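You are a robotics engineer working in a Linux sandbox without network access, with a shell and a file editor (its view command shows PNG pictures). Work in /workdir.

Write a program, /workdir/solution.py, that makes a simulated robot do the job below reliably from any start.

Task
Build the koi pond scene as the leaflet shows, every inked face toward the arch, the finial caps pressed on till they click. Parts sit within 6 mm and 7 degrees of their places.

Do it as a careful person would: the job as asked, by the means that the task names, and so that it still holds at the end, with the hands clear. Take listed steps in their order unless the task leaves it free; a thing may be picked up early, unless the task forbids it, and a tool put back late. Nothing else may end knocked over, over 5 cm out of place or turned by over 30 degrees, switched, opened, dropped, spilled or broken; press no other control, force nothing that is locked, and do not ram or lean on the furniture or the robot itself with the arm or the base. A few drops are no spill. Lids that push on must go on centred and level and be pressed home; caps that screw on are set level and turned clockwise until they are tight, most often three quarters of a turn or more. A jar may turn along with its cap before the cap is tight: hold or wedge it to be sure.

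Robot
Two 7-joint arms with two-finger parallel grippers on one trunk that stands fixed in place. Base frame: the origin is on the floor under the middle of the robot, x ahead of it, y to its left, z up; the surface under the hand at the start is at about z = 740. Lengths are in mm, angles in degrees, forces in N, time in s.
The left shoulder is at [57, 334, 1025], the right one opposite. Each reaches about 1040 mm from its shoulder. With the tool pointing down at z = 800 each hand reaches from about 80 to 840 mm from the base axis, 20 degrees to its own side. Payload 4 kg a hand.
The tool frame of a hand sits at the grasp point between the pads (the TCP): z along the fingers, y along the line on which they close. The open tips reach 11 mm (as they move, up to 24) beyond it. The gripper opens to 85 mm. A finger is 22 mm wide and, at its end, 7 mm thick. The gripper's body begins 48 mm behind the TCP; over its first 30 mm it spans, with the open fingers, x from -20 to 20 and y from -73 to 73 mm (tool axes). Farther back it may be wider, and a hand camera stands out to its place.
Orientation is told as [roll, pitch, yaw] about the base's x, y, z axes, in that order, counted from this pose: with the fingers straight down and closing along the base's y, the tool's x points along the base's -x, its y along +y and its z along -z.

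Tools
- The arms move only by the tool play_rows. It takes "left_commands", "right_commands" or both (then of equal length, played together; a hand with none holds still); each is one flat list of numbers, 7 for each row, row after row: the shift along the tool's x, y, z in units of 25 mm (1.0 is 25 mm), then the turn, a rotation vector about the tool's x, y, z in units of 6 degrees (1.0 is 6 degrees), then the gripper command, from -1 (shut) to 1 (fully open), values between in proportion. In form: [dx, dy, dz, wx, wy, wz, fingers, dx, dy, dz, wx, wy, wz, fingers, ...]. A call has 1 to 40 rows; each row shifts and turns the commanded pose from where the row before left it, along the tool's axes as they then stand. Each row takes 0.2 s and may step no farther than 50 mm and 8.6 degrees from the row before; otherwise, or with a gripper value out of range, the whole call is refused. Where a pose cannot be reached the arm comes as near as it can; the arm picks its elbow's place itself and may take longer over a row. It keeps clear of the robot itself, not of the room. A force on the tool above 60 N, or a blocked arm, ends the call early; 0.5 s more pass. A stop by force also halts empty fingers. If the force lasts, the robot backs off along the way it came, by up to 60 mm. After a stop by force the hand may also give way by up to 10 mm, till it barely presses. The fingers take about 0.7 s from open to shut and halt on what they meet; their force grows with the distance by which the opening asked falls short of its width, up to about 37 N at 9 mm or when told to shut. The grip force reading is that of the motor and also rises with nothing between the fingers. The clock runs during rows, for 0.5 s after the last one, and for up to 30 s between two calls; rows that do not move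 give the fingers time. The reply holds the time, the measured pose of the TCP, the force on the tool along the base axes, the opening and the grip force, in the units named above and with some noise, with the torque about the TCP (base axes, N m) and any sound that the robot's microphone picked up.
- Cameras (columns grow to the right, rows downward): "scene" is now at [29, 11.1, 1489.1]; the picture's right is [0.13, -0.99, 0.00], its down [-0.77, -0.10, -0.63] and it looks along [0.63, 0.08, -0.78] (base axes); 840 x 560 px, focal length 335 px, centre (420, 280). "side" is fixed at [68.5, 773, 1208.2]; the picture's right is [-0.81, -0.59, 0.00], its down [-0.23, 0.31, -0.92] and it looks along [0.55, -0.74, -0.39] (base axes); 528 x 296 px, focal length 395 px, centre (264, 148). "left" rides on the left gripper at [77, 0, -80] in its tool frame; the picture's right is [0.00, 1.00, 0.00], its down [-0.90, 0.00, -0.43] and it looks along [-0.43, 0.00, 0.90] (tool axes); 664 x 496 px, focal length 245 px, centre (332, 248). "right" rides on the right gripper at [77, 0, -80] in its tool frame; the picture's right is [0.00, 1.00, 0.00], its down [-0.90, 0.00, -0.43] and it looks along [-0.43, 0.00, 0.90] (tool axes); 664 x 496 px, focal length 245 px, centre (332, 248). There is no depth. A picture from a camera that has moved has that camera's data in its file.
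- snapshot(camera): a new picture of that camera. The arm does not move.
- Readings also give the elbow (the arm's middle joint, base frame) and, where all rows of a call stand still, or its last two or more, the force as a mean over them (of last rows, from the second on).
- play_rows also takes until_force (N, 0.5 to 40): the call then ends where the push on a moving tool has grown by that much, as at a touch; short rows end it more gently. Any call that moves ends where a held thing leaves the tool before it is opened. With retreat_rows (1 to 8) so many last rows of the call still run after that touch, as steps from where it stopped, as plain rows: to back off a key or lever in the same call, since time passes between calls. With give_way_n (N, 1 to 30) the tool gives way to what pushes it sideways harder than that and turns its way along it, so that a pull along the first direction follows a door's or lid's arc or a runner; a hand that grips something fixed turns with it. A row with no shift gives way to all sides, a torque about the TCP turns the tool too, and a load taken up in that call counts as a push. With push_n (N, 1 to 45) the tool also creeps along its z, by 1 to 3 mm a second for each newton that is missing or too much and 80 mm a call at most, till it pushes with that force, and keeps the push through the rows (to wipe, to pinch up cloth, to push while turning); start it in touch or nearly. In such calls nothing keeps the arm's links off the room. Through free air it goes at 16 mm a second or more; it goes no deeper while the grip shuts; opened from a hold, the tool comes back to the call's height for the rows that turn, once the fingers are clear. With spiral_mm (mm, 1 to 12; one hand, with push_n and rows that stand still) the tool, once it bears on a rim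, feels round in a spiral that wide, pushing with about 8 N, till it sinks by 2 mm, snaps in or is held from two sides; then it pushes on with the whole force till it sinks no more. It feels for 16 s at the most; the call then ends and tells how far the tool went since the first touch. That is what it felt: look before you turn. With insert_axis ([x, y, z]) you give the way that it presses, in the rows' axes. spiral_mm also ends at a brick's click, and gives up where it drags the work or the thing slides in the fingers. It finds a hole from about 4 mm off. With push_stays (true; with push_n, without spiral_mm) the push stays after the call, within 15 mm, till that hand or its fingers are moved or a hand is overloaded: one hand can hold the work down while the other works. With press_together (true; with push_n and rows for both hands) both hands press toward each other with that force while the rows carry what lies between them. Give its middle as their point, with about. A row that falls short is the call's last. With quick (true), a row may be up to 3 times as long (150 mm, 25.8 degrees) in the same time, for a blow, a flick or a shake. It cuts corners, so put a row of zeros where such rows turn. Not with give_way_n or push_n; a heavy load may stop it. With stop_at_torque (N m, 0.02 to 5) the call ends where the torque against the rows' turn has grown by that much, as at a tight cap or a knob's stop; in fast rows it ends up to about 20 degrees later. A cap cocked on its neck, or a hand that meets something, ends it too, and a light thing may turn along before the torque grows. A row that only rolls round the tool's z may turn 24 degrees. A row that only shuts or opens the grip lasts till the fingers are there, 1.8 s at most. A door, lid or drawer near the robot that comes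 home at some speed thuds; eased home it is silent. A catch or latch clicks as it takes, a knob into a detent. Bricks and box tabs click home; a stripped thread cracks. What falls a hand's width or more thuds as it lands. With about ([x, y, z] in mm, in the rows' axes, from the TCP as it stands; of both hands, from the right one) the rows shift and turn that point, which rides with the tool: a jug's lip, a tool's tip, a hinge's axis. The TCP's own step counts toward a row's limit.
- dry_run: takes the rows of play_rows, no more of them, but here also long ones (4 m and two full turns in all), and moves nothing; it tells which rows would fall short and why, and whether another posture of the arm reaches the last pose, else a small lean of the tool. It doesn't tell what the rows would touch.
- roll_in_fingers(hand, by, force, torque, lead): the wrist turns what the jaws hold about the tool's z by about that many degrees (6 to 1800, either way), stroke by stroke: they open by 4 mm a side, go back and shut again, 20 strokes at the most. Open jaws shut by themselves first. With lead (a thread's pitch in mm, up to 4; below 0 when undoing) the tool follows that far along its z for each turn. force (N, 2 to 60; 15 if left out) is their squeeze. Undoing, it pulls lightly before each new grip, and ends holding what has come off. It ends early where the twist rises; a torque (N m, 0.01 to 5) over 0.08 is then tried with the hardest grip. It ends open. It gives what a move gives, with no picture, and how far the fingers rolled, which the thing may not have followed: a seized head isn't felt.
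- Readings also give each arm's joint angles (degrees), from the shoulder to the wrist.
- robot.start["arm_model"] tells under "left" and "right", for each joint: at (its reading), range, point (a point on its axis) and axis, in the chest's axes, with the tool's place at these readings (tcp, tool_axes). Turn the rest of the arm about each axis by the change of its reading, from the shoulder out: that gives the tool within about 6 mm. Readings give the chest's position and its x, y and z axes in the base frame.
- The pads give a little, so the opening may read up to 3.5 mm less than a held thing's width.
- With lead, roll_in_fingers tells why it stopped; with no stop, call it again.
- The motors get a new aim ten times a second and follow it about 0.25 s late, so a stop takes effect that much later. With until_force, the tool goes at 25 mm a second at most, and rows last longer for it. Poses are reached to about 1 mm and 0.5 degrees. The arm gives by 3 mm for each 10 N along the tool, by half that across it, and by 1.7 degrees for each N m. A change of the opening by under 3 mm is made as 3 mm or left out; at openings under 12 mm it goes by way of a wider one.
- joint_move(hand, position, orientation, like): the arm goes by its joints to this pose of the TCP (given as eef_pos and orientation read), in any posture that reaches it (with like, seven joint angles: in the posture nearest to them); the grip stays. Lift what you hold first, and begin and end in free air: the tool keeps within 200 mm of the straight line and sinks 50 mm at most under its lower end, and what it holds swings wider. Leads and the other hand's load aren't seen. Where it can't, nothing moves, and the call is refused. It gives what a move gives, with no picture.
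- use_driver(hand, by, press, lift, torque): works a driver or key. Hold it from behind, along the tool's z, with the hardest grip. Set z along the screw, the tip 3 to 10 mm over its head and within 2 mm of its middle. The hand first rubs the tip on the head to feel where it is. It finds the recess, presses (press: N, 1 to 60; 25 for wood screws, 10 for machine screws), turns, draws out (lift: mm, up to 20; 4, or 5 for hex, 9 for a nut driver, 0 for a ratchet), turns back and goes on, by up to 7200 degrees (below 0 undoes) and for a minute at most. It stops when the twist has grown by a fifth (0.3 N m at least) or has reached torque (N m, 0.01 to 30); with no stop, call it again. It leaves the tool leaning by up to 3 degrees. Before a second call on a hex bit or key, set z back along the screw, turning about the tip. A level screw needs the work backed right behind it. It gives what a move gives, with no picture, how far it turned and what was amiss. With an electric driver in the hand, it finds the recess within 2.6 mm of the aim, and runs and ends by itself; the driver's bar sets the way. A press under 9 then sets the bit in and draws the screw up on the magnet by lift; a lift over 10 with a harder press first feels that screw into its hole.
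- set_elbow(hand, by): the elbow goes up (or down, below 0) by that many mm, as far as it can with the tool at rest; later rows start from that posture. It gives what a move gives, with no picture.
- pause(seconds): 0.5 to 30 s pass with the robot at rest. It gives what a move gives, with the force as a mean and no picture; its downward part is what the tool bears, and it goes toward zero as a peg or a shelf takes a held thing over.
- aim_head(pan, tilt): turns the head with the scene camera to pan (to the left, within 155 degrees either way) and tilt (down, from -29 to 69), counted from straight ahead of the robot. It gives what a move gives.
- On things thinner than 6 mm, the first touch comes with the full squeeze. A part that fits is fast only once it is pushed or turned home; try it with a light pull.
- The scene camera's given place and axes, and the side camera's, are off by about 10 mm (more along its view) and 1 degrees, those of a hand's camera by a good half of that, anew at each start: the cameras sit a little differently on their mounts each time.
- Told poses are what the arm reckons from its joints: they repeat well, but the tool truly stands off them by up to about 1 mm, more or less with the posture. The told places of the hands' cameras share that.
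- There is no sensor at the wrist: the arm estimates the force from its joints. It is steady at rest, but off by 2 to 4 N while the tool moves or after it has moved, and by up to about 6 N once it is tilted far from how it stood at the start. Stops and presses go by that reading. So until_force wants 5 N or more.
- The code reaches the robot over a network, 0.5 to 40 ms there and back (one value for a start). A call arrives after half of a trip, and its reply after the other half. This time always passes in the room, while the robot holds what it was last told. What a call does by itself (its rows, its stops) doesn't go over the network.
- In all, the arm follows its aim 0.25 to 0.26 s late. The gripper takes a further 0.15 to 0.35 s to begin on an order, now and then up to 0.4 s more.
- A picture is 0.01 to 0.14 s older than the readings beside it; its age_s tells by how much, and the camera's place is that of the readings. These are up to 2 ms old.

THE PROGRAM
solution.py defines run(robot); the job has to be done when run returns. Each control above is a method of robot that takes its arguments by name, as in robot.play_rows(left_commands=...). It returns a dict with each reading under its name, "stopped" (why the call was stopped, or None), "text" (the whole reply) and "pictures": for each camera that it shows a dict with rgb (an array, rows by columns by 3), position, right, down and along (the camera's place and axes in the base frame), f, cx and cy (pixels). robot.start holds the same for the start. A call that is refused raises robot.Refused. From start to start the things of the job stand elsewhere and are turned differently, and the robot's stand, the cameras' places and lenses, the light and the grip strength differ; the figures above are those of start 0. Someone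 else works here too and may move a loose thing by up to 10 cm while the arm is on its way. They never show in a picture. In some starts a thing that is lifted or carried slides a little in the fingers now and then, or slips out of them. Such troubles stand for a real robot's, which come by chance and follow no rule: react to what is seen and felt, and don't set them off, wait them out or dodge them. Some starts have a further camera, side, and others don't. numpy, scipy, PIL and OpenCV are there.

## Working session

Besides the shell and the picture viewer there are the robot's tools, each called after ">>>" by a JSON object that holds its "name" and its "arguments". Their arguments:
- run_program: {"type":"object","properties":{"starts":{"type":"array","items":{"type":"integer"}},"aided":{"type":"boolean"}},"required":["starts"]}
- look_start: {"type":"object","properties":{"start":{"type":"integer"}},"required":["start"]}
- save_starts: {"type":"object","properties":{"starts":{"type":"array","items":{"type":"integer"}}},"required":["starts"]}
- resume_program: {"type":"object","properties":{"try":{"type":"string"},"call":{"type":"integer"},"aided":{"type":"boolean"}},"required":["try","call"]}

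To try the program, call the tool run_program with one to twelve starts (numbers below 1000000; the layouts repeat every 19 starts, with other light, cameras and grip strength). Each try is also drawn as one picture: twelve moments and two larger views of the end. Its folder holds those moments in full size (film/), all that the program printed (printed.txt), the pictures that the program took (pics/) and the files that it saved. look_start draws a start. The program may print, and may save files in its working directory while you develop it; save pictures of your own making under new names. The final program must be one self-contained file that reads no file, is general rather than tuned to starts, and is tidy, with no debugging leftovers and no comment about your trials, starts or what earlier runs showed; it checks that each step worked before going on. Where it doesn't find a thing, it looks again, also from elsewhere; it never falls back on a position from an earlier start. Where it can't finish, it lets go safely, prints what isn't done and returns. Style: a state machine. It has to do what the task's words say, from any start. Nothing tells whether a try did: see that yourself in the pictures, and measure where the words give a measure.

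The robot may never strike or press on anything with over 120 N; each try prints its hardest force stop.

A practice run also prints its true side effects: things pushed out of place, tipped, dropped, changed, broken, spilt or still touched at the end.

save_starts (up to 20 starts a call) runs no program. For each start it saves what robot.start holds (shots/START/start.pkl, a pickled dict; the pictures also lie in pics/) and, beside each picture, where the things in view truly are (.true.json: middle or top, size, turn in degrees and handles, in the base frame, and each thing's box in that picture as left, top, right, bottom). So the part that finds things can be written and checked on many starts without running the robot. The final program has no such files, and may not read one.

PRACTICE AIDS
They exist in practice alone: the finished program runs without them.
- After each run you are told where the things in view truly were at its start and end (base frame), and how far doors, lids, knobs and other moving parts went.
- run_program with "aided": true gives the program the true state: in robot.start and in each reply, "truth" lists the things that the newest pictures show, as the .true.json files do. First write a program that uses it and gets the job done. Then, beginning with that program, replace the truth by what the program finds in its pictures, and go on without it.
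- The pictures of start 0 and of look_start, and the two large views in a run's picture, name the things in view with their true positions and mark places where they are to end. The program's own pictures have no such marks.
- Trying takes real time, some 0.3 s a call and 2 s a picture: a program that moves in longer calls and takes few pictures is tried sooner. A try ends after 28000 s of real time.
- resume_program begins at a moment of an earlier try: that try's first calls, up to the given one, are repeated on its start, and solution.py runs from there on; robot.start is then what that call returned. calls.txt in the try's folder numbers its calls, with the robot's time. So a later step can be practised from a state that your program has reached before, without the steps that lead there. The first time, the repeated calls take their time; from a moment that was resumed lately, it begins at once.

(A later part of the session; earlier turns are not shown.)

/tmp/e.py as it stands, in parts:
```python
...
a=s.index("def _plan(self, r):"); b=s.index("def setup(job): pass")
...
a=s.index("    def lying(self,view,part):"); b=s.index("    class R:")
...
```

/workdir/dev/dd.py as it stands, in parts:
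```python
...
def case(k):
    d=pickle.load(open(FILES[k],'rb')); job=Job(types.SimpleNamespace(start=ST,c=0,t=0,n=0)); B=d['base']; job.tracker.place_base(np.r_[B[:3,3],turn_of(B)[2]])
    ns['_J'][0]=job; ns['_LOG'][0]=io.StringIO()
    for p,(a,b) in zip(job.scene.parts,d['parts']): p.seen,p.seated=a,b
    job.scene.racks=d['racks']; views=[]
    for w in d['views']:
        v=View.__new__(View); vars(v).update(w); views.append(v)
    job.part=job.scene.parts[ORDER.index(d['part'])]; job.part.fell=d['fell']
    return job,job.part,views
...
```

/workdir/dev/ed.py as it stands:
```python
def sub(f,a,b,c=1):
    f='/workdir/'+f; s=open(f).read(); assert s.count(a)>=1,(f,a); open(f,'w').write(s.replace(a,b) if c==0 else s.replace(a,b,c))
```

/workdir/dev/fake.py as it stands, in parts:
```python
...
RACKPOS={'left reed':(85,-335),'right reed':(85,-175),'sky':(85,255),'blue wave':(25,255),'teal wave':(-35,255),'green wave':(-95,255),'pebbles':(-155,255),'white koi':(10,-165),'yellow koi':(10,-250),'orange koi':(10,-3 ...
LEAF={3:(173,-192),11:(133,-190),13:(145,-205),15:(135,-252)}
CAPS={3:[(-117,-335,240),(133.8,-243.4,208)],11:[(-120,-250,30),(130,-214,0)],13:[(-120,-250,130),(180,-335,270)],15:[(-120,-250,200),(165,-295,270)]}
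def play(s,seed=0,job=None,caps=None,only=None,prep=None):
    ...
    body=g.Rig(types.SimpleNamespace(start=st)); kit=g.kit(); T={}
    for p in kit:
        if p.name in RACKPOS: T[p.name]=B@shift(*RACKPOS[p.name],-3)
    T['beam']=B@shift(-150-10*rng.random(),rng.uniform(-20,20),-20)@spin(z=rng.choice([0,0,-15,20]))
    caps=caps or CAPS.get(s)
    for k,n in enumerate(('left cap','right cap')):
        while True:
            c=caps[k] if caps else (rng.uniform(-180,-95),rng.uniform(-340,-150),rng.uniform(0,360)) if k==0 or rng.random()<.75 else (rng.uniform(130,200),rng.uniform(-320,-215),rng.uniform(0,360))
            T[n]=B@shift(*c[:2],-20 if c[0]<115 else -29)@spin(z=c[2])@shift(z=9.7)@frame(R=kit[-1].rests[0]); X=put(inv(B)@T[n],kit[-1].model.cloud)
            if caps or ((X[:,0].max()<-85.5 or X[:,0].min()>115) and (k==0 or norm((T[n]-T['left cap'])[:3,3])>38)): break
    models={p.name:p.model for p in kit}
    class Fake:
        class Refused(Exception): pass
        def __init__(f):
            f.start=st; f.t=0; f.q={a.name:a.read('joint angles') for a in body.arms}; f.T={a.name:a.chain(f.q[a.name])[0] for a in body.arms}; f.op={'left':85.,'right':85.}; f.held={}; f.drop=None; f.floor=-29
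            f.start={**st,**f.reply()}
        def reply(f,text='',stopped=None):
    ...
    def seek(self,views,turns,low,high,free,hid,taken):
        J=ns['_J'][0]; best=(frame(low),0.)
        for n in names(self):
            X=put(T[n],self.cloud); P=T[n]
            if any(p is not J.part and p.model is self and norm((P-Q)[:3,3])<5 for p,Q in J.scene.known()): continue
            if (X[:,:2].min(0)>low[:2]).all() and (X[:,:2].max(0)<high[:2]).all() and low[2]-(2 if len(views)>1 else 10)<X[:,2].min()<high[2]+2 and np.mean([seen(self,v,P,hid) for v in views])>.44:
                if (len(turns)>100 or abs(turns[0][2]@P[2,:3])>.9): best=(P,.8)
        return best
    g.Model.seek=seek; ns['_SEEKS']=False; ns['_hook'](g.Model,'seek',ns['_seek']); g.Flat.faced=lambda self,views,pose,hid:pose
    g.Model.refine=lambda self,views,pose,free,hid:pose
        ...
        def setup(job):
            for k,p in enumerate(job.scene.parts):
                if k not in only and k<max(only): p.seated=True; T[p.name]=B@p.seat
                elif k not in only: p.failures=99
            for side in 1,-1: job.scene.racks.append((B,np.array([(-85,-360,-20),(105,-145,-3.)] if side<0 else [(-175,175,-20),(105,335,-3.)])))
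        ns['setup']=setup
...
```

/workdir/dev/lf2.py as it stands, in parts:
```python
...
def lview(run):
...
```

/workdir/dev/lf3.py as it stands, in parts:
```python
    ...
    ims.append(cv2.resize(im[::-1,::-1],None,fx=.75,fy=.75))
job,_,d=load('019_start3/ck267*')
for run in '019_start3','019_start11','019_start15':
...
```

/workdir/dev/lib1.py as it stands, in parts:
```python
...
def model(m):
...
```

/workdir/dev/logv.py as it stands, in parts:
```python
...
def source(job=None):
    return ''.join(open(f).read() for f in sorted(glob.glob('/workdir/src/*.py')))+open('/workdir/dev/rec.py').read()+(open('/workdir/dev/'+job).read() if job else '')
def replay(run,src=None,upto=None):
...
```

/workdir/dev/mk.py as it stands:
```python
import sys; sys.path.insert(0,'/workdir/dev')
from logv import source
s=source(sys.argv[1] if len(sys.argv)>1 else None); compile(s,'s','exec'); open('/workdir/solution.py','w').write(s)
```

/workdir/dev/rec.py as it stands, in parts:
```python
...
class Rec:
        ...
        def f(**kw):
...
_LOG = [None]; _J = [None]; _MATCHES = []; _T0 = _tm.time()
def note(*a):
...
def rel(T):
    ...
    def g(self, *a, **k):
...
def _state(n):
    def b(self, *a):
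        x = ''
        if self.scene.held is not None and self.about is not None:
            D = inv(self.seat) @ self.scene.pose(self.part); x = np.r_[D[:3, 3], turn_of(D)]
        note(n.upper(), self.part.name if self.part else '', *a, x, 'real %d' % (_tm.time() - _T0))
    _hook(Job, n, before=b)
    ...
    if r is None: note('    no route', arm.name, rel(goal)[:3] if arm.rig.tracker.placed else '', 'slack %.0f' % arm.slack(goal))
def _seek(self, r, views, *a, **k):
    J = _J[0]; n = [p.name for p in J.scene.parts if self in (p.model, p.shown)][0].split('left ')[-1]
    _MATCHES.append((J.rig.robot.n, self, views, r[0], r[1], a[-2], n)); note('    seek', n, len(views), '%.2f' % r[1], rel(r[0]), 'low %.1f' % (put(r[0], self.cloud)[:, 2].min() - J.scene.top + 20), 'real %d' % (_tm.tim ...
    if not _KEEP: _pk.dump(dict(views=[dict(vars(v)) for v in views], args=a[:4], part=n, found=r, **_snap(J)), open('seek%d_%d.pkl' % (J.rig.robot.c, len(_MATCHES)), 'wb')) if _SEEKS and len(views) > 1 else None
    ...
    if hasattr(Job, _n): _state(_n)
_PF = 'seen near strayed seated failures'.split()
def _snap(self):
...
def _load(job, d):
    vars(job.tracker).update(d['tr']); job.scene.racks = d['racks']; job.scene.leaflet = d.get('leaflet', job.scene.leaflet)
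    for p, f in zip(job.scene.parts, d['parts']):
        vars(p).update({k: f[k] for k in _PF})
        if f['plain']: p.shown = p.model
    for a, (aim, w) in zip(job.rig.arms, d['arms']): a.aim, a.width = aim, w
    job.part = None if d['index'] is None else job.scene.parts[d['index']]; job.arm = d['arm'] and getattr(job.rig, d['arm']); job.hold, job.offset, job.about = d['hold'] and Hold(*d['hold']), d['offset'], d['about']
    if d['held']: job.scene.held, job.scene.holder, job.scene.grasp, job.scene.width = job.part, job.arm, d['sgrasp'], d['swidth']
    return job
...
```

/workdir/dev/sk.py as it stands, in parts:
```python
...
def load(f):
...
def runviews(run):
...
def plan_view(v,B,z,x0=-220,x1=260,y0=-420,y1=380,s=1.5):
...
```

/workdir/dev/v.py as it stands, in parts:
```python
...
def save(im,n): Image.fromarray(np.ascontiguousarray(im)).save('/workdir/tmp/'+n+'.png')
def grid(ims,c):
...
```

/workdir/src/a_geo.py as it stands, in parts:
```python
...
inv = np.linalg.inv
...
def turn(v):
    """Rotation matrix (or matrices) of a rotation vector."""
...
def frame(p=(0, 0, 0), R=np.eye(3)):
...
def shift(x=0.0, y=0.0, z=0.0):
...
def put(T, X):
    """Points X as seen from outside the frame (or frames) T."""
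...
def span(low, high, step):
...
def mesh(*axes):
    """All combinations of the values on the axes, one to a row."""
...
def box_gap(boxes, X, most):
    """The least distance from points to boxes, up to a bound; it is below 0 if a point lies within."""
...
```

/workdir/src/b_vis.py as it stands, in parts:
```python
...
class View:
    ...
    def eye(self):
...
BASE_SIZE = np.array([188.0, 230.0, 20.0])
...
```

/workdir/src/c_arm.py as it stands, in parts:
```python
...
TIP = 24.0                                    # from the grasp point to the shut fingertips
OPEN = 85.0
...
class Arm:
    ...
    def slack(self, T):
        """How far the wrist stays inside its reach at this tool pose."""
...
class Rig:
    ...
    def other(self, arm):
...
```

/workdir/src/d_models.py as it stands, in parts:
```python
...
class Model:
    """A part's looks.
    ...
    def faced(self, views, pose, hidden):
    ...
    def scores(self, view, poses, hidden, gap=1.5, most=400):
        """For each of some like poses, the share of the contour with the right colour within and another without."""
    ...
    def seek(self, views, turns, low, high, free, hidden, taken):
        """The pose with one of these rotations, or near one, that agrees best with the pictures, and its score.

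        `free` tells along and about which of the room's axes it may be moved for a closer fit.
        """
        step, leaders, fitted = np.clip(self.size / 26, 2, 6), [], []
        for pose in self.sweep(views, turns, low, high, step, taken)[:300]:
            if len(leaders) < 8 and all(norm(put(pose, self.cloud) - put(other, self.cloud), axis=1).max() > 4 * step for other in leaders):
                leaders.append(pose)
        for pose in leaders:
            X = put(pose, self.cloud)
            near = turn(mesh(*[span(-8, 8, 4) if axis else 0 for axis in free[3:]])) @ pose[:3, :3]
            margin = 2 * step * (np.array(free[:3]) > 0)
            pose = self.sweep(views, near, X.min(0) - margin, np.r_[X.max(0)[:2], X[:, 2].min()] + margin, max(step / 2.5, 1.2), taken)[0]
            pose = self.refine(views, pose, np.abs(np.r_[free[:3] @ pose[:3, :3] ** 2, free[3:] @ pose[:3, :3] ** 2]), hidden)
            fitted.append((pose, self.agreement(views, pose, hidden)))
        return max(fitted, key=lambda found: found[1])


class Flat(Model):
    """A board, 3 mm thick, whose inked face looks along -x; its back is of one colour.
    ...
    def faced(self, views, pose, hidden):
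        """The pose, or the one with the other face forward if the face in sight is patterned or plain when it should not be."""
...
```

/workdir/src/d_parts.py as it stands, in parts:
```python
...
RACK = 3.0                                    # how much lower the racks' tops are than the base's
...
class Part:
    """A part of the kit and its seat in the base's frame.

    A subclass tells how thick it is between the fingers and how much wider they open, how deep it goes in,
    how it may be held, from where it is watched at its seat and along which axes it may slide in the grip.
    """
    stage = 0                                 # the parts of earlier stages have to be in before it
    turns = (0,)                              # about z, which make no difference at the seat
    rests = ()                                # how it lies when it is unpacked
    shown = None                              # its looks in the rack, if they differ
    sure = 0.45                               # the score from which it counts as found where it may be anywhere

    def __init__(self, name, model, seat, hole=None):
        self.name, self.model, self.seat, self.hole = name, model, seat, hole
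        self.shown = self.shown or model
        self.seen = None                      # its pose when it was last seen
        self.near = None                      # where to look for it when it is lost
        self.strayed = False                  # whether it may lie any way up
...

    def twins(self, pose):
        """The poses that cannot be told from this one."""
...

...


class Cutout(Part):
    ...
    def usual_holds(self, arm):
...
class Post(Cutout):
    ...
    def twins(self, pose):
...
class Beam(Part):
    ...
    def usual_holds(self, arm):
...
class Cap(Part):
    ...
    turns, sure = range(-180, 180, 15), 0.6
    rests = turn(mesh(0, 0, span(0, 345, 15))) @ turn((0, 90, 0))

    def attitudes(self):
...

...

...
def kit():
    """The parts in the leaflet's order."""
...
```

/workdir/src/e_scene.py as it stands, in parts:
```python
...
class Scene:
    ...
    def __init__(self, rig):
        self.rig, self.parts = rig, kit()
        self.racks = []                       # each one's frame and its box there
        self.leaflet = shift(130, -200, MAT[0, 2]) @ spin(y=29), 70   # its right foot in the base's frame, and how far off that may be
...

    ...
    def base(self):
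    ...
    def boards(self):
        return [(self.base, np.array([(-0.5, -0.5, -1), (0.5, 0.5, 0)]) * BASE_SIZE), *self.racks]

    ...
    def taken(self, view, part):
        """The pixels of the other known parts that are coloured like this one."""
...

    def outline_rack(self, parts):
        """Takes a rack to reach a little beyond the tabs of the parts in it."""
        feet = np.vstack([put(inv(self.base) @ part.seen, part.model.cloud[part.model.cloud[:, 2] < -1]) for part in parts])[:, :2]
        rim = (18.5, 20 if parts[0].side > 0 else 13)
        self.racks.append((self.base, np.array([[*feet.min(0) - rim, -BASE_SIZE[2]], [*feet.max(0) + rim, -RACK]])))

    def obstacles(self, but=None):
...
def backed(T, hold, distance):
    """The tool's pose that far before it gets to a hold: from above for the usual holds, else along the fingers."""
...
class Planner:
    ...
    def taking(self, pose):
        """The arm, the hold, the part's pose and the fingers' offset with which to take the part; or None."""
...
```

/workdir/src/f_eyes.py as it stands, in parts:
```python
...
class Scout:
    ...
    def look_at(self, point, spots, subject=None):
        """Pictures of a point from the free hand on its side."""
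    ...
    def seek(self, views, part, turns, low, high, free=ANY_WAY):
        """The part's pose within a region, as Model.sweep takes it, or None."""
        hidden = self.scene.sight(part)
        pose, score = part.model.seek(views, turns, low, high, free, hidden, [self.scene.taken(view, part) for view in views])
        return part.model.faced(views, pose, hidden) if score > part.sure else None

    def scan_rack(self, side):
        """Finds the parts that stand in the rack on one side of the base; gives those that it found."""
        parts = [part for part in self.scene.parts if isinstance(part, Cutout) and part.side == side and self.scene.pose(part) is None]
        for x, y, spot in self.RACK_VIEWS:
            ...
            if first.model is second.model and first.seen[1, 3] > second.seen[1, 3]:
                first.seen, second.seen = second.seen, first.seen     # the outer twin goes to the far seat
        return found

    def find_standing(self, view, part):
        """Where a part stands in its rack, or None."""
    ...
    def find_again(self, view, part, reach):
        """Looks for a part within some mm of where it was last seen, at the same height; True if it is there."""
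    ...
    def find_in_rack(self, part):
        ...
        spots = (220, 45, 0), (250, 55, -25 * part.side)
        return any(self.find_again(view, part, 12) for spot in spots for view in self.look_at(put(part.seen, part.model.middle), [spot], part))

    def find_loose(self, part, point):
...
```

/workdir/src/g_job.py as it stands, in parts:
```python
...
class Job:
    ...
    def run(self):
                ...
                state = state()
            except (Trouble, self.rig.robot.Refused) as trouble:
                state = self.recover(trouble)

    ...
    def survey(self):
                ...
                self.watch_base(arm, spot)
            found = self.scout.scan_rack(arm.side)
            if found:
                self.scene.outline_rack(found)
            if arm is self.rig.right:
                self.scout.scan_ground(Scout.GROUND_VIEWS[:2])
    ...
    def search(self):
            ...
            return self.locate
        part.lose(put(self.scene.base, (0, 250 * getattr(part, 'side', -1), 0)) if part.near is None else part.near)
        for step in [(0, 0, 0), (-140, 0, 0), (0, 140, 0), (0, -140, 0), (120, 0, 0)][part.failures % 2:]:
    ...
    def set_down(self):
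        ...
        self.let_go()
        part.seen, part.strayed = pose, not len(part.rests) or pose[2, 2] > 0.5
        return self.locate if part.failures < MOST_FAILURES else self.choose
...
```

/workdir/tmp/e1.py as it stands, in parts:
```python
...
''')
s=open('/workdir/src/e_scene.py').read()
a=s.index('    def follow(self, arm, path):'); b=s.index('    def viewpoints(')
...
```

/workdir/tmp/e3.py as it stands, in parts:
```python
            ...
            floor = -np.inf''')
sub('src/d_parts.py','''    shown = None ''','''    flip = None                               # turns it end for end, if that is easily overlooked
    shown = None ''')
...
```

```bash
cd /workdir/dev; export OMP_NUM_THREADS=1 OPENBLAS_NUM_THREADS=1; PYTHONPATH=.:$PYTHONPATH python - <<'E'
from ed import sub
sub('src/d_models.py','''        """The pose with one of these rotations, or near one, that agrees best with the pictures, and its score.
''','''        """The poses with one of these rotations, or near one, that agree best with the pictures, and their scores.
''')
sub('src/d_models.py','''        return max(fitted, key=lambda found: found[1])


class Flat''','''        return sorted(fitted, key=lambda found: -found[1])


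class Flat''')
sub('src/f_eyes.py','''        pose, score = part.model.seek(views, turns, low, high, free, hidden, [self.scene.taken(view, part) for view in views])
        return part.model.faced(views, pose, hidden) if score > part.sure else None
''','''        body = part.model.cloud[part.model.cloud[:, 2] > 2]
        for pose, score in part.model.seek(views, turns, low, high, free, hidden, [self.scene.taken(view, part) for view in views]):
            if score > part.sure and all(box_gap(box[None], put(inv(T) @ pose, body), 0) > -5 for T, box in self.scene.boards):
                return part.model.faced(views, pose, hidden)
        return None
''')
sub('src/d_parts.py','''    rests = turn(mesh(0, 0, span(0, 345, 15))) @ turn((0, 90, 0))
''','''    rests = np.array([*turn(mesh(0, 0, span(0, 345, 15))) @ turn((0, 90, 0)), np.eye(3)])
''')
sub('src/g_job.py','''pose, not len(part.rests) or pose[2, 2] > 0.5''','''pose, not len(part.rests)''')
sub('dev/rec.py','''def _seek(self, r, views, *a, **k):
    J = _J[0];''','''def _seek(self, r, views, *a, **k):
    r = r[0]; J = _J[0];''')
sub('dev/fake.py','''        return best
    g.Model.seek''','''        return [best]
    g.Model.seek''')
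sub('dev/fake.py',"""if (len(turns)>100 or abs(turns[0][2]@P[2,:3])>.9)""","""if (len(turns)>100 or abs(turns[:,2]@P[2,:3]).max()>.9)""")
sub('dev/fake.py',"""@shift(z=9.7)@frame(R=kit[-1].rests[0]); X""","""@(np.eye(4) if c[2]==0 else shift(z=9.7)@frame(R=kit[-1].rests[0])); X""")
sub('dev/fake.py',"""(130,-214,0)""","""(137,-214,0)""")
E
cat > t1.py <<'E'
from sk import *
job,_,d=load('019_start3/ck267*'); part=job.part; P=part.seen; print(rel(P),job.scene.racks[0][1],job.scene.leaflet[0][:3,3])
pl=job.planner
for dz in 0,.5,1:
    pose=shift(z=dz)@P; res=[]
    for hold in part.usual_holds(job.rig.right)+part.other_holds:
        room=pl.room(min(round(hold.width + part.spare), OPEN))
        for off in 0,2.5,-2.5:
            T=part.twins(pose)[0]@hold.pose@shift(y=off)
            res.append((round(room(T),1),round(room(backed(T,hold,20)),1),round(job.rig.right.slack(T)),round(job.rig.right.slack(backed(T,hold,35))),hold.kind,off,put(hold.pose,(0,0,TIP)).round(1),T[:3,2].round(2),T[:3,1].round(2)))
    res.sort(key=lambda r:-min(r[:2]))
    for r in res[:6]: print(dz,r)
print(pl.taking(P))
E
python t1.py
```

```text
[ 133.86 -242.93  -19.41  101.54   40.95 -101.54] [[ -84.72 -356.19  -20.  ]
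 [ 121.48 -143.99   -3.  ]] [ 171.54 -193.07  -28.72]
0 (np.float64(2.1), np.float64(3.6), -145, -161, 'aside', -2.5, array([ 3.6,  0. , -5. ]), array([-0.39, -0.17, -0.91]), array([-0.41,  0.91, -0.  ]))
0 (np.float64(0.3), np.float64(3.6), -144, -161, 'aside', 0, array([ 3.6,  0. , -5. ]), array([-0.39, -0.17, -0.91]), array([-0.41,  0.91, -0.  ]))
0 (np.float64(0.3), np.float64(3.6), -144, -160, 'aside', 2.5, array([ 3.6,  0. , -5. ]), array([-0.39, -0.17, -0.91]), array([-0.41,  0.91, -0.  ]))
0 (np.float64(-0.3), np.float64(-0.3), -5, -9, 'aside', 0, array([ 8.2,  0. , -5. ]), array([-0., -0., -1.]), array([ 0.41, -0.91,  0.  ]))
0 (np.float64(-0.3), np.float64(-0.3), -6, -9, 'aside', 2.5, array([ 8.2,  0. , -5. ]), array([-0., -0., -1.]), array([ 0.41, -0.91,  0.  ]))
0 (np.float64(-0.3), np.float64(-0.3), -5, -9, 'aside', 0, array([ 8.2,  0. , -5. ]), array([-0., -0., -1.]), array([-0.41,  0.91, -0.  ]))
0.5 (np.float64(2.3), np.float64(3.8), -145, -161, 'aside', -2.5, array([ 3.6,  0. , -5. ]), array([-0.39, -0.17, -0.91]), array([-0.41,  0.91, -0.  ]))
0.5 (np.float64(0.0), np.float64(3.8), -144, -161, 'aside', 0, array([ 3.6,  0. , -5. ]), array([-0.39, -0.17, -0.91]), array([-0.41,  0.91, -0.  ]))
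0.5 (np.float64(0.0), np.float64(3.8), -144, -160, 'aside', 2.5, array([ 3.6,  0. , -5. ]), array([-0.39, -0.17, -0.91]), array([-0.41,  0.91, -0.  ]))
0.5 (np.float64(-0.3), np.float64(-0.3), -5, -9, 'aside', 0, array([ 8.2,  0. , -5. ]), array([-0., -0., -1.]), array([ 0.41, -0.91,  0.  ]))
0.5 (np.float64(-0.3), np.float64(-0.3), -6, -9, 'aside', 2.5, array([ 8.2,  0. , -5. ]), array([-0., -0., -1.]), array([ 0.41, -0.91,  0.  ]))
0.5 (np.float64(-0.3), np.float64(-0.3), -5, -9, 'aside', 0, array([ 8.2,  0. , -5. ]), array([-0., -0., -1.]), array([-0.41,  0.91, -0.  ]))
1 (np.float64(2.1), np.float64(4.0), -145, -161, 'aside', -2.5, array([ 3.6,  0. , -5. ]), array([-0.39, -0.17, -0.91]), array([-0.41,  0.91, -0.  ]))
1 (np.float64(0.0), np.float64(4.0), -144, -161, 'aside', 0, array([ 3.6,  0. , -5. ]), array([-0.39, -0.17, -0.91]), array([-0.41,  0.91, -0.  ]))
1 (np.float64(-0.2), np.float64(4.0), -144, -160, 'aside', 2.5, array([ 3.6,  0. , -5. ]), array([-0.39, -0.17, -0.91]), array([-0.41,  0.91, -0.  ]))
1 (np.float64(-0.3), np.float64(-0.3), -5, -9, 'aside', 0, array([ 8.2,  0. , -5. ]), array([-0., -0., -1.]), array([ 0.41, -0.91,  0.  ]))
1 (np.float64(-0.3), np.float64(-0.3), -6, -9, 'aside', 2.5, array([ 8.2,  0. , -5. ]), array([-0., -0., -1.]), array([ 0.41, -0.91,  0.  ]))
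1 (np.float64(-0.3), np.float64(-0.3), -5, -9, 'aside', 0, array([ 8.2,  0. , -5. ]), array([-0., -0., -1.]), array([-0.41,  0.91, -0.  ]))
None
```

```bash
cd /workdir/dev; export OMP_NUM_THREADS=1 OPENBLAS_NUM_THREADS=1; grep "match" ../runs/019_start3/notes.txt | head -14 | cut -c1-120; grep "match post" ../runs/019_start*/notes.txt | cut -c1-150 | head -40; cat > t2.py <<'E'
from lf2 import *
ims=[]
for run in '019_start3','019_start11':
    V=runviews(run); v=[v for v in V if v.n==lview(run).n-1][0]
    ims.append(plan_view(v,v.base,-3,x0=-100,x1=180,y0=-400,y1=-120,s=2.5))
save(grid(ims,2),'a')
E
python t2.py
```

```text
  28   32.8     match post 1 0.77 [  85.41 -228.19   -3.      0.      0.     -0.  ]
  28   32.8     match post 1 0.68 [  96.03 -282.8    -3.      0.      0.     -0.  ]
  28   32.8     match lily 1 0.51 [ -64.54 -169.86   -3.      0.      0.     -0.  ]
  28   32.8     match lily 1 0.46 [ -64.58 -249.98   -3.      0.      0.     -0.  ]
  28   32.8     match red koi 1 0.46 [ -64.68 -335.05   -3.      0.      0.     -0.  ]
  28   32.8     match yellow koi 1 0.48 [   9.92 -250.02   -3.      0.      0.     -0.  ]
  28   32.8     match white koi 1 0.49 [  10.35 -164.87   -3.      0.      0.     -0.  ]
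  28   32.8     match orange koi 1 0.51 [  10.07 -335.01   -3.      0.      0.     -0.  ]
  28   32.8     match reed 1 0.57 [  83.6  -175.14   -3.      0.      0.     -0.  ]
  28   32.8     match reed 1 0.41 [  83.88 -334.34   -3.      0.      0.     -0.  ]
  32   37.2     match reed 1 0.58 [  84.76 -334.66   -3.      0.      0.     -0.  ]
  44   48.4     match leaflet 1 0.18 [ 115.1  -294.79  -28.62   -0.1    30.05    0.11]
  44   48.4     match leaflet 1 0.26 [ 174.74 -233.52  -27.68   -1.84   29.92    2.75]
  44   48.4     match leaflet 1 0.38 [ 172.05 -203.86  -27.99   -1.21   29.97    1.85]
../runs/019_start11/notes.txt:  28   28.1     match post 1 0.76 [  84.74 -228.05   -3.      0.      0.     -0.  ]
../runs/019_start11/notes.txt:  28   28.1     match post 1 0.70 [  80.57 -281.37   -3.      0.      0.     -0.  ]
../runs/019_start11/notes.txt:  84   90.9     match post 1 0.76 [  85.3  -282.1    -3.      0.      0.      0.15]
../runs/019_start11/notes.txt: 103  116.0     match post 1 0.80 [-74.22  99.98  29.75   0.28  -0.31  -0.23]
../runs/019_start11/notes.txt: 110  124.1     match post 1 0.82 [-76.7   99.69  27.3    0.04   0.08   0.26]
../runs/019_start11/notes.txt: 117  130.5     match post 1 0.81 [-74.38  98.94  27.46   0.22   0.08  -0.28]
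../runs/019_start11/notes.txt: 124  136.9     match post 1 0.77 [-77.11  98.4   26.35  -0.44  -0.02   0.31]
../runs/019_start11/notes.txt: 130  144.1     match post 1 0.87 [-75.98  99.34   0.    -0.04   0.    -0.  ]
../runs/019_start11/notes.txt: 130  144.1     match post 1 0.88 [-75.98  99.32  10.    -0.05   0.    -0.  ]
../runs/019_start11/notes.txt: 155  175.2     match post 1 0.69 [-75.5  -98.73  28.43   0.27  -0.01   0.03]
../runs/019_start11/notes.txt: 163  183.7     match post 1 0.63 [-75.93 -99.17  -0.     0.14   0.    -0.  ]
../runs/019_start11/notes.txt: 163  183.7     match post 1 0.64 [-75.94 -99.2    8.     0.13  -0.    -0.  ]
../runs/019_start15/notes.txt:  28   31.3     match post 1 0.76 [  86.02 -228.47   -3.      0.      0.      0.  ]
../runs/019_start15/notes.txt:  28   31.3     match post 1 0.66 [  95.3  -282.78   -3.      0.      0.      0.  ]
../runs/019_start15/notes.txt:  88   97.6     match post 1 0.77 [  85.36 -282.21   -3.      0.      0.     -0.08]
../runs/019_start15/notes.txt: 107  122.9     match post 1 0.85 [-75.46  98.77  27.41   0.02  -0.12  -0.18]
../runs/019_start15/notes.txt: 113  130.1     match post 1 0.87 [-76.    98.75   0.07   0.1   -0.     0.  ]
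../runs/019_start15/notes.txt: 113  130.1     match post 1 0.88 [-75.98  98.69   8.     0.03   0.     0.  ]
../runs/019_start15/notes.txt: 138  160.3     match post 1 0.80 [-75.6  -98.81  28.06   0.29  -0.32  -0.12]
../runs/019_start15/notes.txt: 144  167.4     match post 1 0.78 [-75.85 -98.94   0.     0.14  -0.    -0.  ]
../runs/019_start15/notes.txt: 144  167.4     match post 1 0.79 [-75.85 -98.97  10.     0.14  -0.    -0.  ]
../runs/019_start3/notes.txt:  28   32.8     match post 1 0.77 [  85.41 -228.19   -3.      0.      0.     -0.  ]
../runs/019_start3/notes.txt:  28   32.8     match post 1 0.68 [  96.03 -282.8    -3.      0.      0.     -0.  ]
../runs/019_start3/notes.txt:  88   97.1     match post 1 0.77 [  85.19 -282.24   -3.      0.      0.     -0.1 ]
../runs/019_start3/notes.txt: 106  121.5     match post 1 0.83 [-75.86 100.16  28.73   0.21  -0.31  -0.22]
../runs/019_start3/notes.txt: 113  129.4     match post 1 0.85 [-76.01  99.29   0.45  -0.06   0.    -0.  ]
../runs/019_start3/notes.txt: 113  129.4     match post 1 0.77 [-76.01  99.26   5.73  -0.11  -0.    -0.  ]
../runs/019_start3/notes.txt: 138  161.8     match post 1 0.76 [-76.38 -99.29  27.53   0.11  -0.15   0.23]
../runs/019_start3/notes.txt: 145  169.5     match post 1 0.79 [-75.92 -99.05  -0.01   0.21   0.    -0.  ]
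../runs/019_start3/notes.txt: 145  169.5     match post 1 0.79 [-75.91 -99.09  10.     0.22   0.    -0.  ]
```

View /workdir/tmp/a.png

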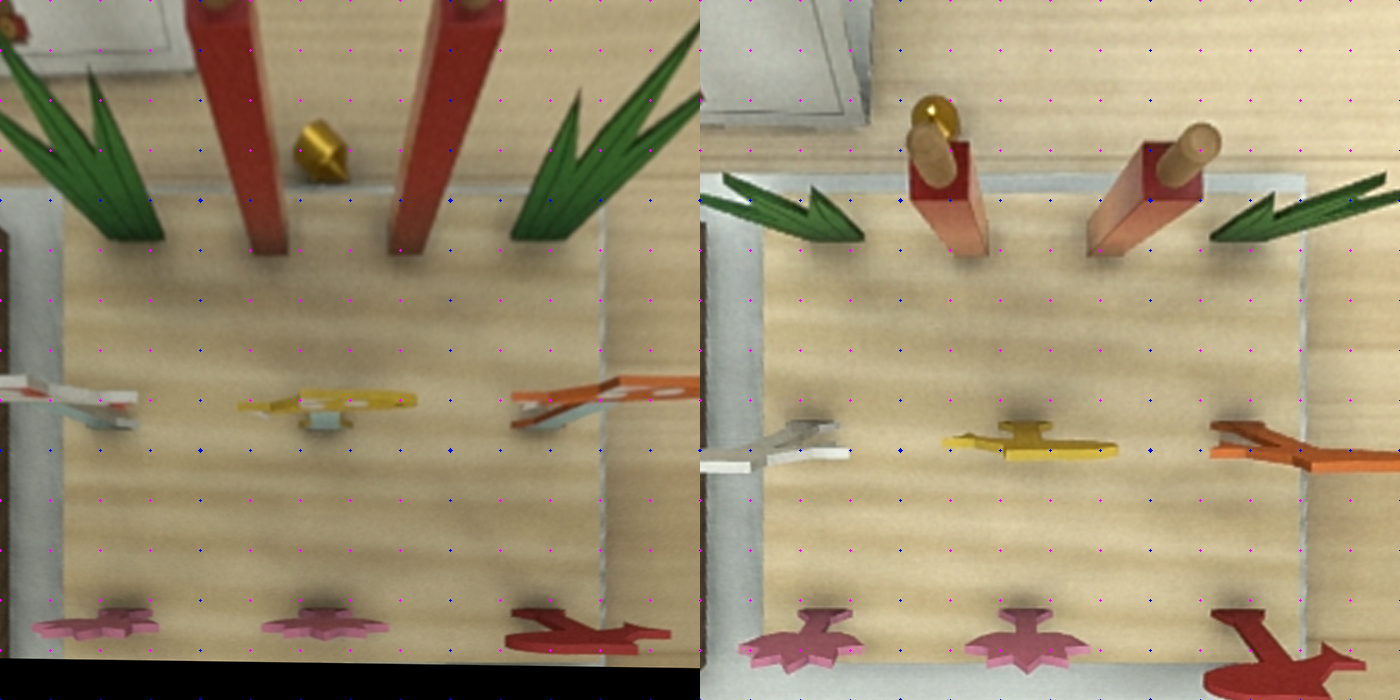

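```bash
cd /workdir/dev; export OMP_NUM_THREADS=1 OPENBLAS_NUM_THREADS=1; PYTHONPATH=.:$PYTHONPATH python - <<'E'
from ed import sub
sub('src/e_scene.py','''        self.racks = []                       # each one's frame and its box there''','''        self.racks = {}                       # for each side, the rack's frame and its box there''')
sub('src/e_scene.py','''* BASE_SIZE), *self.racks]''','''* BASE_SIZE), *self.racks.values()]''')
sub('src/e_scene.py','''    def outline_rack(self, parts):
        """Takes a rack to reach a little beyond the tabs of the parts in it."""
        feet = np.vstack([put(inv(self.base) @ part.seen, part.model.cloud[part.model.cloud[:, 2] < -1]) for part in parts])[:, :2]
        rim = (18.5, 20 if parts[0].side > 0 else 13)
        self.racks.append((self.base, np.array([[*feet.min(0) - rim, -BASE_SIZE[2]], [*feet.max(0) + rim, -RACK]])))
''','''    def note_slot(self, part):
        """Notes where a part stands in its rack, which is taken to reach a little beyond the tabs in it."""
        part.tab = put(part.seen, part.model.cloud[part.model.cloud[:, 2] < -1] * (0, 1, 0))
        tabs = put(inv(self.base), np.vstack([other.tab for other in self.parts if other.side == part.side]))[:, :2]
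        rim = (20, 20 if part.side > 0 else 14)
        self.racks[part.side] = self.base, np.array([[*tabs.min(0) - rim, -BASE_SIZE[2]], [*tabs.max(0) + rim, -RACK]])
''')
sub('src/d_parts.py','''    stage = 0                                 # the parts of earlier stages have to be in before it
''','''    stage = 0                                 # the parts of earlier stages have to be in before it
    side = 0                                  # of the base, on which its rack stands
    tab = np.zeros((0, 3))                    # points on its tab as it stood in the rack
''')
sub('src/f_eyes.py','''        """Finds the parts that stand in the rack on one side of the base; gives those that it found."""
        parts = [part for part in self.scene.parts if isinstance(part, Cutout) and part.side == side and self.scene.pose(part) is None]''','''        """Finds the parts that stand in the rack on one side of the base."""
        parts = [part for part in self.scene.parts if part.side == side and self.scene.pose(part) is None]''')
sub('src/f_eyes.py','''     # the outer twin goes to the far seat
        return found
''','''     # the outer twin goes to the far seat
        for part in found:
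            self.scene.note_slot(part)
''')
sub('src/f_eyes.py','''        return any(self.find_again(view, part, 12) for spot in spots for view in self.look_at(put(part.seen, part.model.middle), [spot], part))
''','''        there = any(self.find_again(view, part, 15) for spot in spots for view in self.look_at(put(part.seen, part.model.middle), [spot], part))
        if there:
            self.scene.note_slot(part)
        return there
''')
sub('src/g_job.py','''            found = self.scout.scan_rack(arm.side)
            if found:
                self.scene.outline_rack(found)
''','''            self.scout.scan_rack(arm.side)
''')
sub('src/g_job.py','''(0, 250 * getattr(part, 'side', -1), 0)''','''(0, 250 * (part.side or -1), 0)''')
sub('dev/rec.py',"""_PF = 'seen near strayed seated failures'.split()""","""_PF = 'seen near strayed seated failures tab'.split()""")
sub('dev/rec.py',"""job.scene.racks = d['racks'];""","""job.scene.racks = d['racks'] if isinstance(d['racks'], dict) else dict(zip((-1, 1), d['racks']));""")
sub('dev/rec.py',"""{k: f[k] for k in _PF}""","""{k: f[k] for k in _PF if k in f}""")
sub('dev/fake.py',"""for side in 1,-1: job.scene.racks.append((B,np.array([(-85,-360,-20),(105,-145,-3.)] if side<0 else [(-175,175,-20),(105,335,-3.)])))""","""for p in job.scene.parts[:15]: p.tab=put(B@shift(*RACKPOS[p.name],-3),p.model.cloud[p.model.cloud[:,2]<-1]*(0,1,0))""")
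sub('dev/dd.py',"job.scene.racks=d['racks']; ","")
E
cat > t1.py <<'E'
from sk import *
job,_,d=load('019_start3/ck267*'); part=job.part; P=part.seen; job.scene.racks[-1][1][1,0]=105.5; print(rel(P),job.scene.racks[-1][1],job.scene.leaflet[0][:3,3])
pl=job.planner
for dz in 0,:
    pose=shift(z=dz)@P; res=[]
    for hold in part.usual_holds(job.rig.right)+part.other_holds:
        room=pl.room(min(round(hold.width + part.spare), OPEN))
        for off in 0,2.5,-2.5:
            T=part.twins(pose)[0]@hold.pose@shift(y=off)
            res.append((round(room(T),1),round(room(backed(T,hold,20)),1),round(job.rig.right.slack(T)),round(job.rig.right.slack(backed(T,hold,35))),hold.kind,off,put(hold.pose,(0,0,TIP)).round(1),T[:3,2].round(2),T[:3,1].round(2)))
    res.sort(key=lambda r:-min(r[:4]))
    for r in res[:12]: print(dz,r)
print(pl.taking(P))
E
python t1.py
```

```text
[ 133.86 -242.93  -19.41  101.54   40.95 -101.54] [[ -84.72 -356.19  -20.  ]
 [ 105.5  -143.99   -3.  ]] [ 171.54 -193.07  -28.72]
0 (np.float64(1.5), np.float64(1.0), 136, 148, 'aside', 2.5, array([ 3.6,  0. , -5. ]), array([ 0.39,  0.17, -0.91]), array([ 0.41, -0.91,  0.  ]))
0 (np.float64(0.2), np.float64(0.8), 140, 153, 'aside', 0, array([3.6, 0. , 0. ]), array([ 0.39,  0.17, -0.91]), array([ 0.41, -0.91,  0.  ]))
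0 (np.float64(-0.1), np.float64(-0.1), 140, 153, 'aside', 2.5, array([3.6, 0. , 0. ]), array([ 0.39,  0.17, -0.91]), array([ 0.41, -0.91,  0.  ]))
0 (np.float64(-0.9), np.float64(-1.3), 136, 149, 'aside', 0, array([ 3.6,  0. , -5. ]), array([ 0.39,  0.17, -0.91]), array([ 0.41, -0.91,  0.  ]))
0 (np.float64(-2.5), np.float64(1.1), 86, 93, 'aside', 2.5, array([ 3.6,  0. , -5. ]), array([ 0.19,  0.38, -0.91]), array([ 0.9 , -0.44, -0.  ]))
0 (np.float64(-2.8), np.float64(-1.5), 30, 30, 'aside', 2.5, array([3.2, 0. , 7. ]), array([ 0.14, -0.15, -0.98]), array([ 0.88, -0.42,  0.2 ]))
0 (np.float64(-2.8), np.float64(-1.5), 30, 30, 'aside', -2.5, array([3.2, 0. , 7. ]), array([ 0.14, -0.15, -0.98]), array([-0.88,  0.42, -0.2 ]))
0 (np.float64(-3.2), np.float64(-3.3), 136, 149, 'aside', -2.5, array([ 3.6,  0. , -5. ]), array([ 0.39,  0.17, -0.91]), array([ 0.41, -0.91,  0.  ]))
0 (np.float64(-3.9), np.float64(-1.7), 11, 8, 'aside', 0, array([ 8.2,  0. , 13. ]), array([-0., -0., -1.]), array([-0.72, -0.69,  0.  ]))
0 (np.float64(-3.9), np.float64(-3.1), 9, 5, 'aside', -2.5, array([ 8.2,  0. , 13. ]), array([-0., -0., -1.]), array([-0.72, -0.69,  0.  ]))
0 (np.float64(0.3), np.float64(4.2), -1, -4, 'aside', 0, array([8.2, 0. , 0. ]), array([-0., -0., -1.]), array([ 0.41, -0.91,  0.  ]))
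0 (np.float64(2.0), np.float64(5.2), -1, -4, 'aside', 2.5, array([8.2, 0. , 0. ]), array([-0., -0., -1.]), array([ 0.41, -0.91,  0.  ]))
(<Arm object at 0x7fea09b2bd90>, Hold(pose=array([[ -0.42,  -0.  ,   0.91, -18.2 ],
       [  0.31,   0.94,   0.14,  -3.47],
       [ -0.85,   0.34,  -0.4 ,   4.53],
       [  0.  ,   0.  ,   0.  ,   1.  ]]), width=19.4, cost=np.float64(6.216266959715898), kind='aside'), array([[ -0.  ,   0.69,  -0.72, 749.23],
       [ -0.  ,  -0.72,  -0.69, -91.92],
       [ -1.  ,   0.  ,   0.  , 748.87],
       [  0.  ,   0.  ,   0.  ,   1.  ]]), 2.5)
```

```bash
cd /workdir/dev; export OMP_NUM_THREADS=1 OPENBLAS_NUM_THREADS=1; PYTHONPATH=.:$PYTHONPATH python - <<'E'
from ed import sub
sub('src/g_job.py','''            except (Trouble, self.rig.robot.Refused) as trouble:''','''            except Exception as trouble:''')
sub('dev/rec.py','''        note(n.upper(),''','''        if n == 'recover' and not isinstance(a[0], Trouble): _tb.print_exception(a[0], file=_LOG[0]); print('CRASH')
        note(n.upper(),''')
E
(timeout 500 python fake.py 3,15 > ../tmp/fa.out 2>&1 &); timeout 500 python fake.py 11,13; sleep 5; cat ../tmp/fa.out
```

```text
11 0 t 734 real 107 swings 3 noroute 27 | The scene is built. |  []
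13 0 t 749 real 94 swings 8 noroute 34 | The scene is built. |  []
3 0 t 739 real 109 swings 3 noroute 18 | The scene is built. |  []
```

```bash
cd /workdir/dev; python mk.py; cat ../tmp/fa.out
```

```text
3 0 t 739 real 109 swings 3 noroute 18 | The scene is built. |  []
```

>>> {"name": "run_program", "arguments": {"starts": [22,30]}}

```text
start 22: the program ran to its end; ended at 1317 s after 1070 calls; force stops 0; side effects: none; picture: runs/020_start22/film.png
truly, at the start (base frame, mm): sky panel middle [700.0, 405.0, 822.0], turned -90.0 degrees; reed cutout middle [700.0, -24.0, 813.0], turned -90.0 degrees; reed cutout middle [700.0, -184.0, 813.0], turned -90.0 degrees; wave panel middle [640.0, 405.0, 794.0], turned -90.0 degrees; koi cutout middle [625.0, -185.0, 801.0], turned -90.0 degrees; koi cutout middle [625.0, -15.0, 801.0], turned -90.0 degrees; wave panel middle [580.0, 405.0, 786.0], turned -90.0 degrees; koi cutout middle [625.0, -99.0, 792.0], turned -90.0 degrees; koi cutout middle [550.0, -185.0, 792.0], turned -90.0 degrees; wave panel middle [520.0, 405.0, 778.0], turned -90.0 degrees; lily cutout middle [550.0, -20.0, 782.0], turned -90.0 degrees; lily cutout middle [550.0, -100.0, 782.0], turned -90.0 degrees; pebble panel middle [460.0, 405.0, 771.0], turned -90.0 degrees; arch post middle [700.0, -78.0, 829.0], turned -90.0 degrees; arch post middle [700.0, -132.0, 829.0], turned -90.0 degrees; arch beam middle [468.0, 150.0, 757.0], turned -90.0 degrees
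truly, at the end (base frame, mm): sky panel middle [691.0, 150.0, 825.0], turned -90.0 degrees; reed cutout middle [672.0, 91.0, 816.0], turned -90.0 degrees; reed cutout middle [672.0, 210.0, 816.0], turned -91.0 degrees; wave panel middle [653.0, 150.0, 797.0], turned -90.0 degrees; koi cutout middle [634.0, 183.0, 804.0], turned -90.0 degrees; koi cutout middle [634.0, 119.0, 804.0], turned -90.0 degrees; wave panel middle [615.0, 150.0, 789.0], turned -90.0 degrees; koi cutout middle [596.0, 201.0, 795.0], turned -90.0 degrees; koi cutout middle [596.0, 100.0, 795.0], turned -90.0 degrees; wave panel middle [454.0, -39.0, 750.0], turned -124.0 degrees; lily cutout middle [558.0, 125.0, 785.0], turned -90.0 degrees; lily cutout middle [558.0, 176.0, 785.0], turned -90.0 degrees; pebble panel middle [539.0, 150.0, 774.0], turned -90.0 degrees; arch post middle [539.0, 51.0, 832.0], turned -90.0 degrees; arch post middle [539.0, 249.0, 832.0], turned -90.0 degrees; arch beam middle [539.0, 150.0, 892.0], turned -90.0 degrees
Trouble: the left reed slipped out.
Trouble: the fingers missed the left reed.
Trouble: the free hand cannot see the seat.
Trouble: the free hand cannot see the seat.
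Trouble: the free hand cannot see the green wave.
Trouble: the free hand cannot see the seat.
Trouble: the free hand cannot see the green wave.
Trouble: the free hand cannot see the seat.
Trouble: the free hand cannot see the green wave.
Trouble: the free hand cannot see the seat.
Trouble: the left lily slipped out.
Not done: green wave

start 30: the program ran to its end; ended at 2213 s after 1573 calls; force stops 0; side effects: none; picture: runs/020_start30/film.png
truly, at the start (base frame, mm): sky panel middle [600.0, 355.0, 822.0], turned -90.0 degrees; reed cutout middle [600.0, -74.0, 813.0], turned -90.0 degrees; reed cutout middle [600.0, -234.0, 813.0], turned -90.0 degrees; wave panel middle [540.0, 355.0, 794.0], turned -90.0 degrees; koi cutout middle [525.0, -235.0, 801.0], turned -90.0 degrees; koi cutout middle [525.0, -65.0, 801.0], turned -90.0 degrees; wave panel middle [480.0, 355.0, 786.0], turned -90.0 degrees; koi cutout middle [525.0, -150.0, 792.0], turned -90.0 degrees; koi cutout middle [450.0, -235.0, 792.0], turned -90.0 degrees; wave panel middle [420.0, 355.0, 778.0], turned -90.0 degrees; lily cutout middle [450.0, -70.0, 782.0], turned -90.0 degrees; lily cutout middle [450.0, -150.0, 782.0], turned -90.0 degrees; pebble panel middle [360.0, 355.0, 771.0], turned -90.0 degrees; arch post middle [600.0, -128.0, 829.0], turned -90.0 degrees; arch post middle [600.0, -182.0, 829.0], turned -90.0 degrees; arch beam middle [368.0, 100.0, 757.0], turned -90.0 degrees
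truly, at the end (base frame, mm): sky panel middle [590.0, 100.0, 825.0], turned -90.0 degrees; reed cutout middle [526.0, -147.0, 767.0], turned -90.0 degrees; reed cutout middle [572.0, 160.0, 816.0], turned -90.0 degrees; wave panel middle [552.0, 100.0, 797.0], turned -90.0 degrees; koi cutout middle [533.0, 133.0, 804.0], turned -90.0 degrees; koi cutout middle [534.0, 68.0, 804.0], turned -90.0 degrees; wave panel middle [514.0, 100.0, 789.0], turned -90.0 degrees; koi cutout middle [496.0, 150.0, 795.0], turned -90.0 degrees; koi cutout middle [495.0, 50.0, 795.0], turned -90.0 degrees; wave panel middle [477.0, 100.0, 781.0], turned -90.0 degrees; lily cutout middle [457.0, 74.0, 785.0], turned -90.0 degrees; lily cutout middle [370.0, -93.0, 765.0], turned -61.0 degrees; pebble panel middle [439.0, 101.0, 774.0], turned -90.0 degrees; arch post middle [438.0, 1.0, 832.0], turned -180.0 degrees; arch post middle [438.0, 199.0, 832.0], turned -90.0 degrees; arch beam middle [439.0, 100.0, 892.0], turned -90.0 degrees
Trouble: the right reed is not seen in the fingers.
Trouble: the right reed is not seen in the fingers.
Trouble: the right reed is not seen in the fingers.
Trouble: the right reed is not seen in the fingers.
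Trouble: the right reed is not seen in the fingers.
Trouble: the right reed is not seen in the fingers.
Trouble: the right reed cannot be held out.
Trouble: the right reed slipped out.
Trouble: the yellow koi slipped out.
Trouble: the red koi slipped out.
Trouble: the left lily is not seen in the fingers.
Trouble: the left lily is not seen in the fingers.
Trouble: the left lily slipped out.
Trouble: the left lily is not seen in the fingers.
Trouble: the left lily is not seen in the fingers.
Trouble: the free hand cannot see the seat.
Trouble: there is no way to the seat of the left lily.
Trouble: there is no way to the seat of the left lily.
Trouble: the right lily is not seen in the fingers.
Trouble: the right lily is not seen in the fingers.
Trouble: the right lily is not seen in the fingers.
Trouble: the fingers missed the right post.
Trouble: the fingers missed the right post.
Not done: right reed, left lily
```

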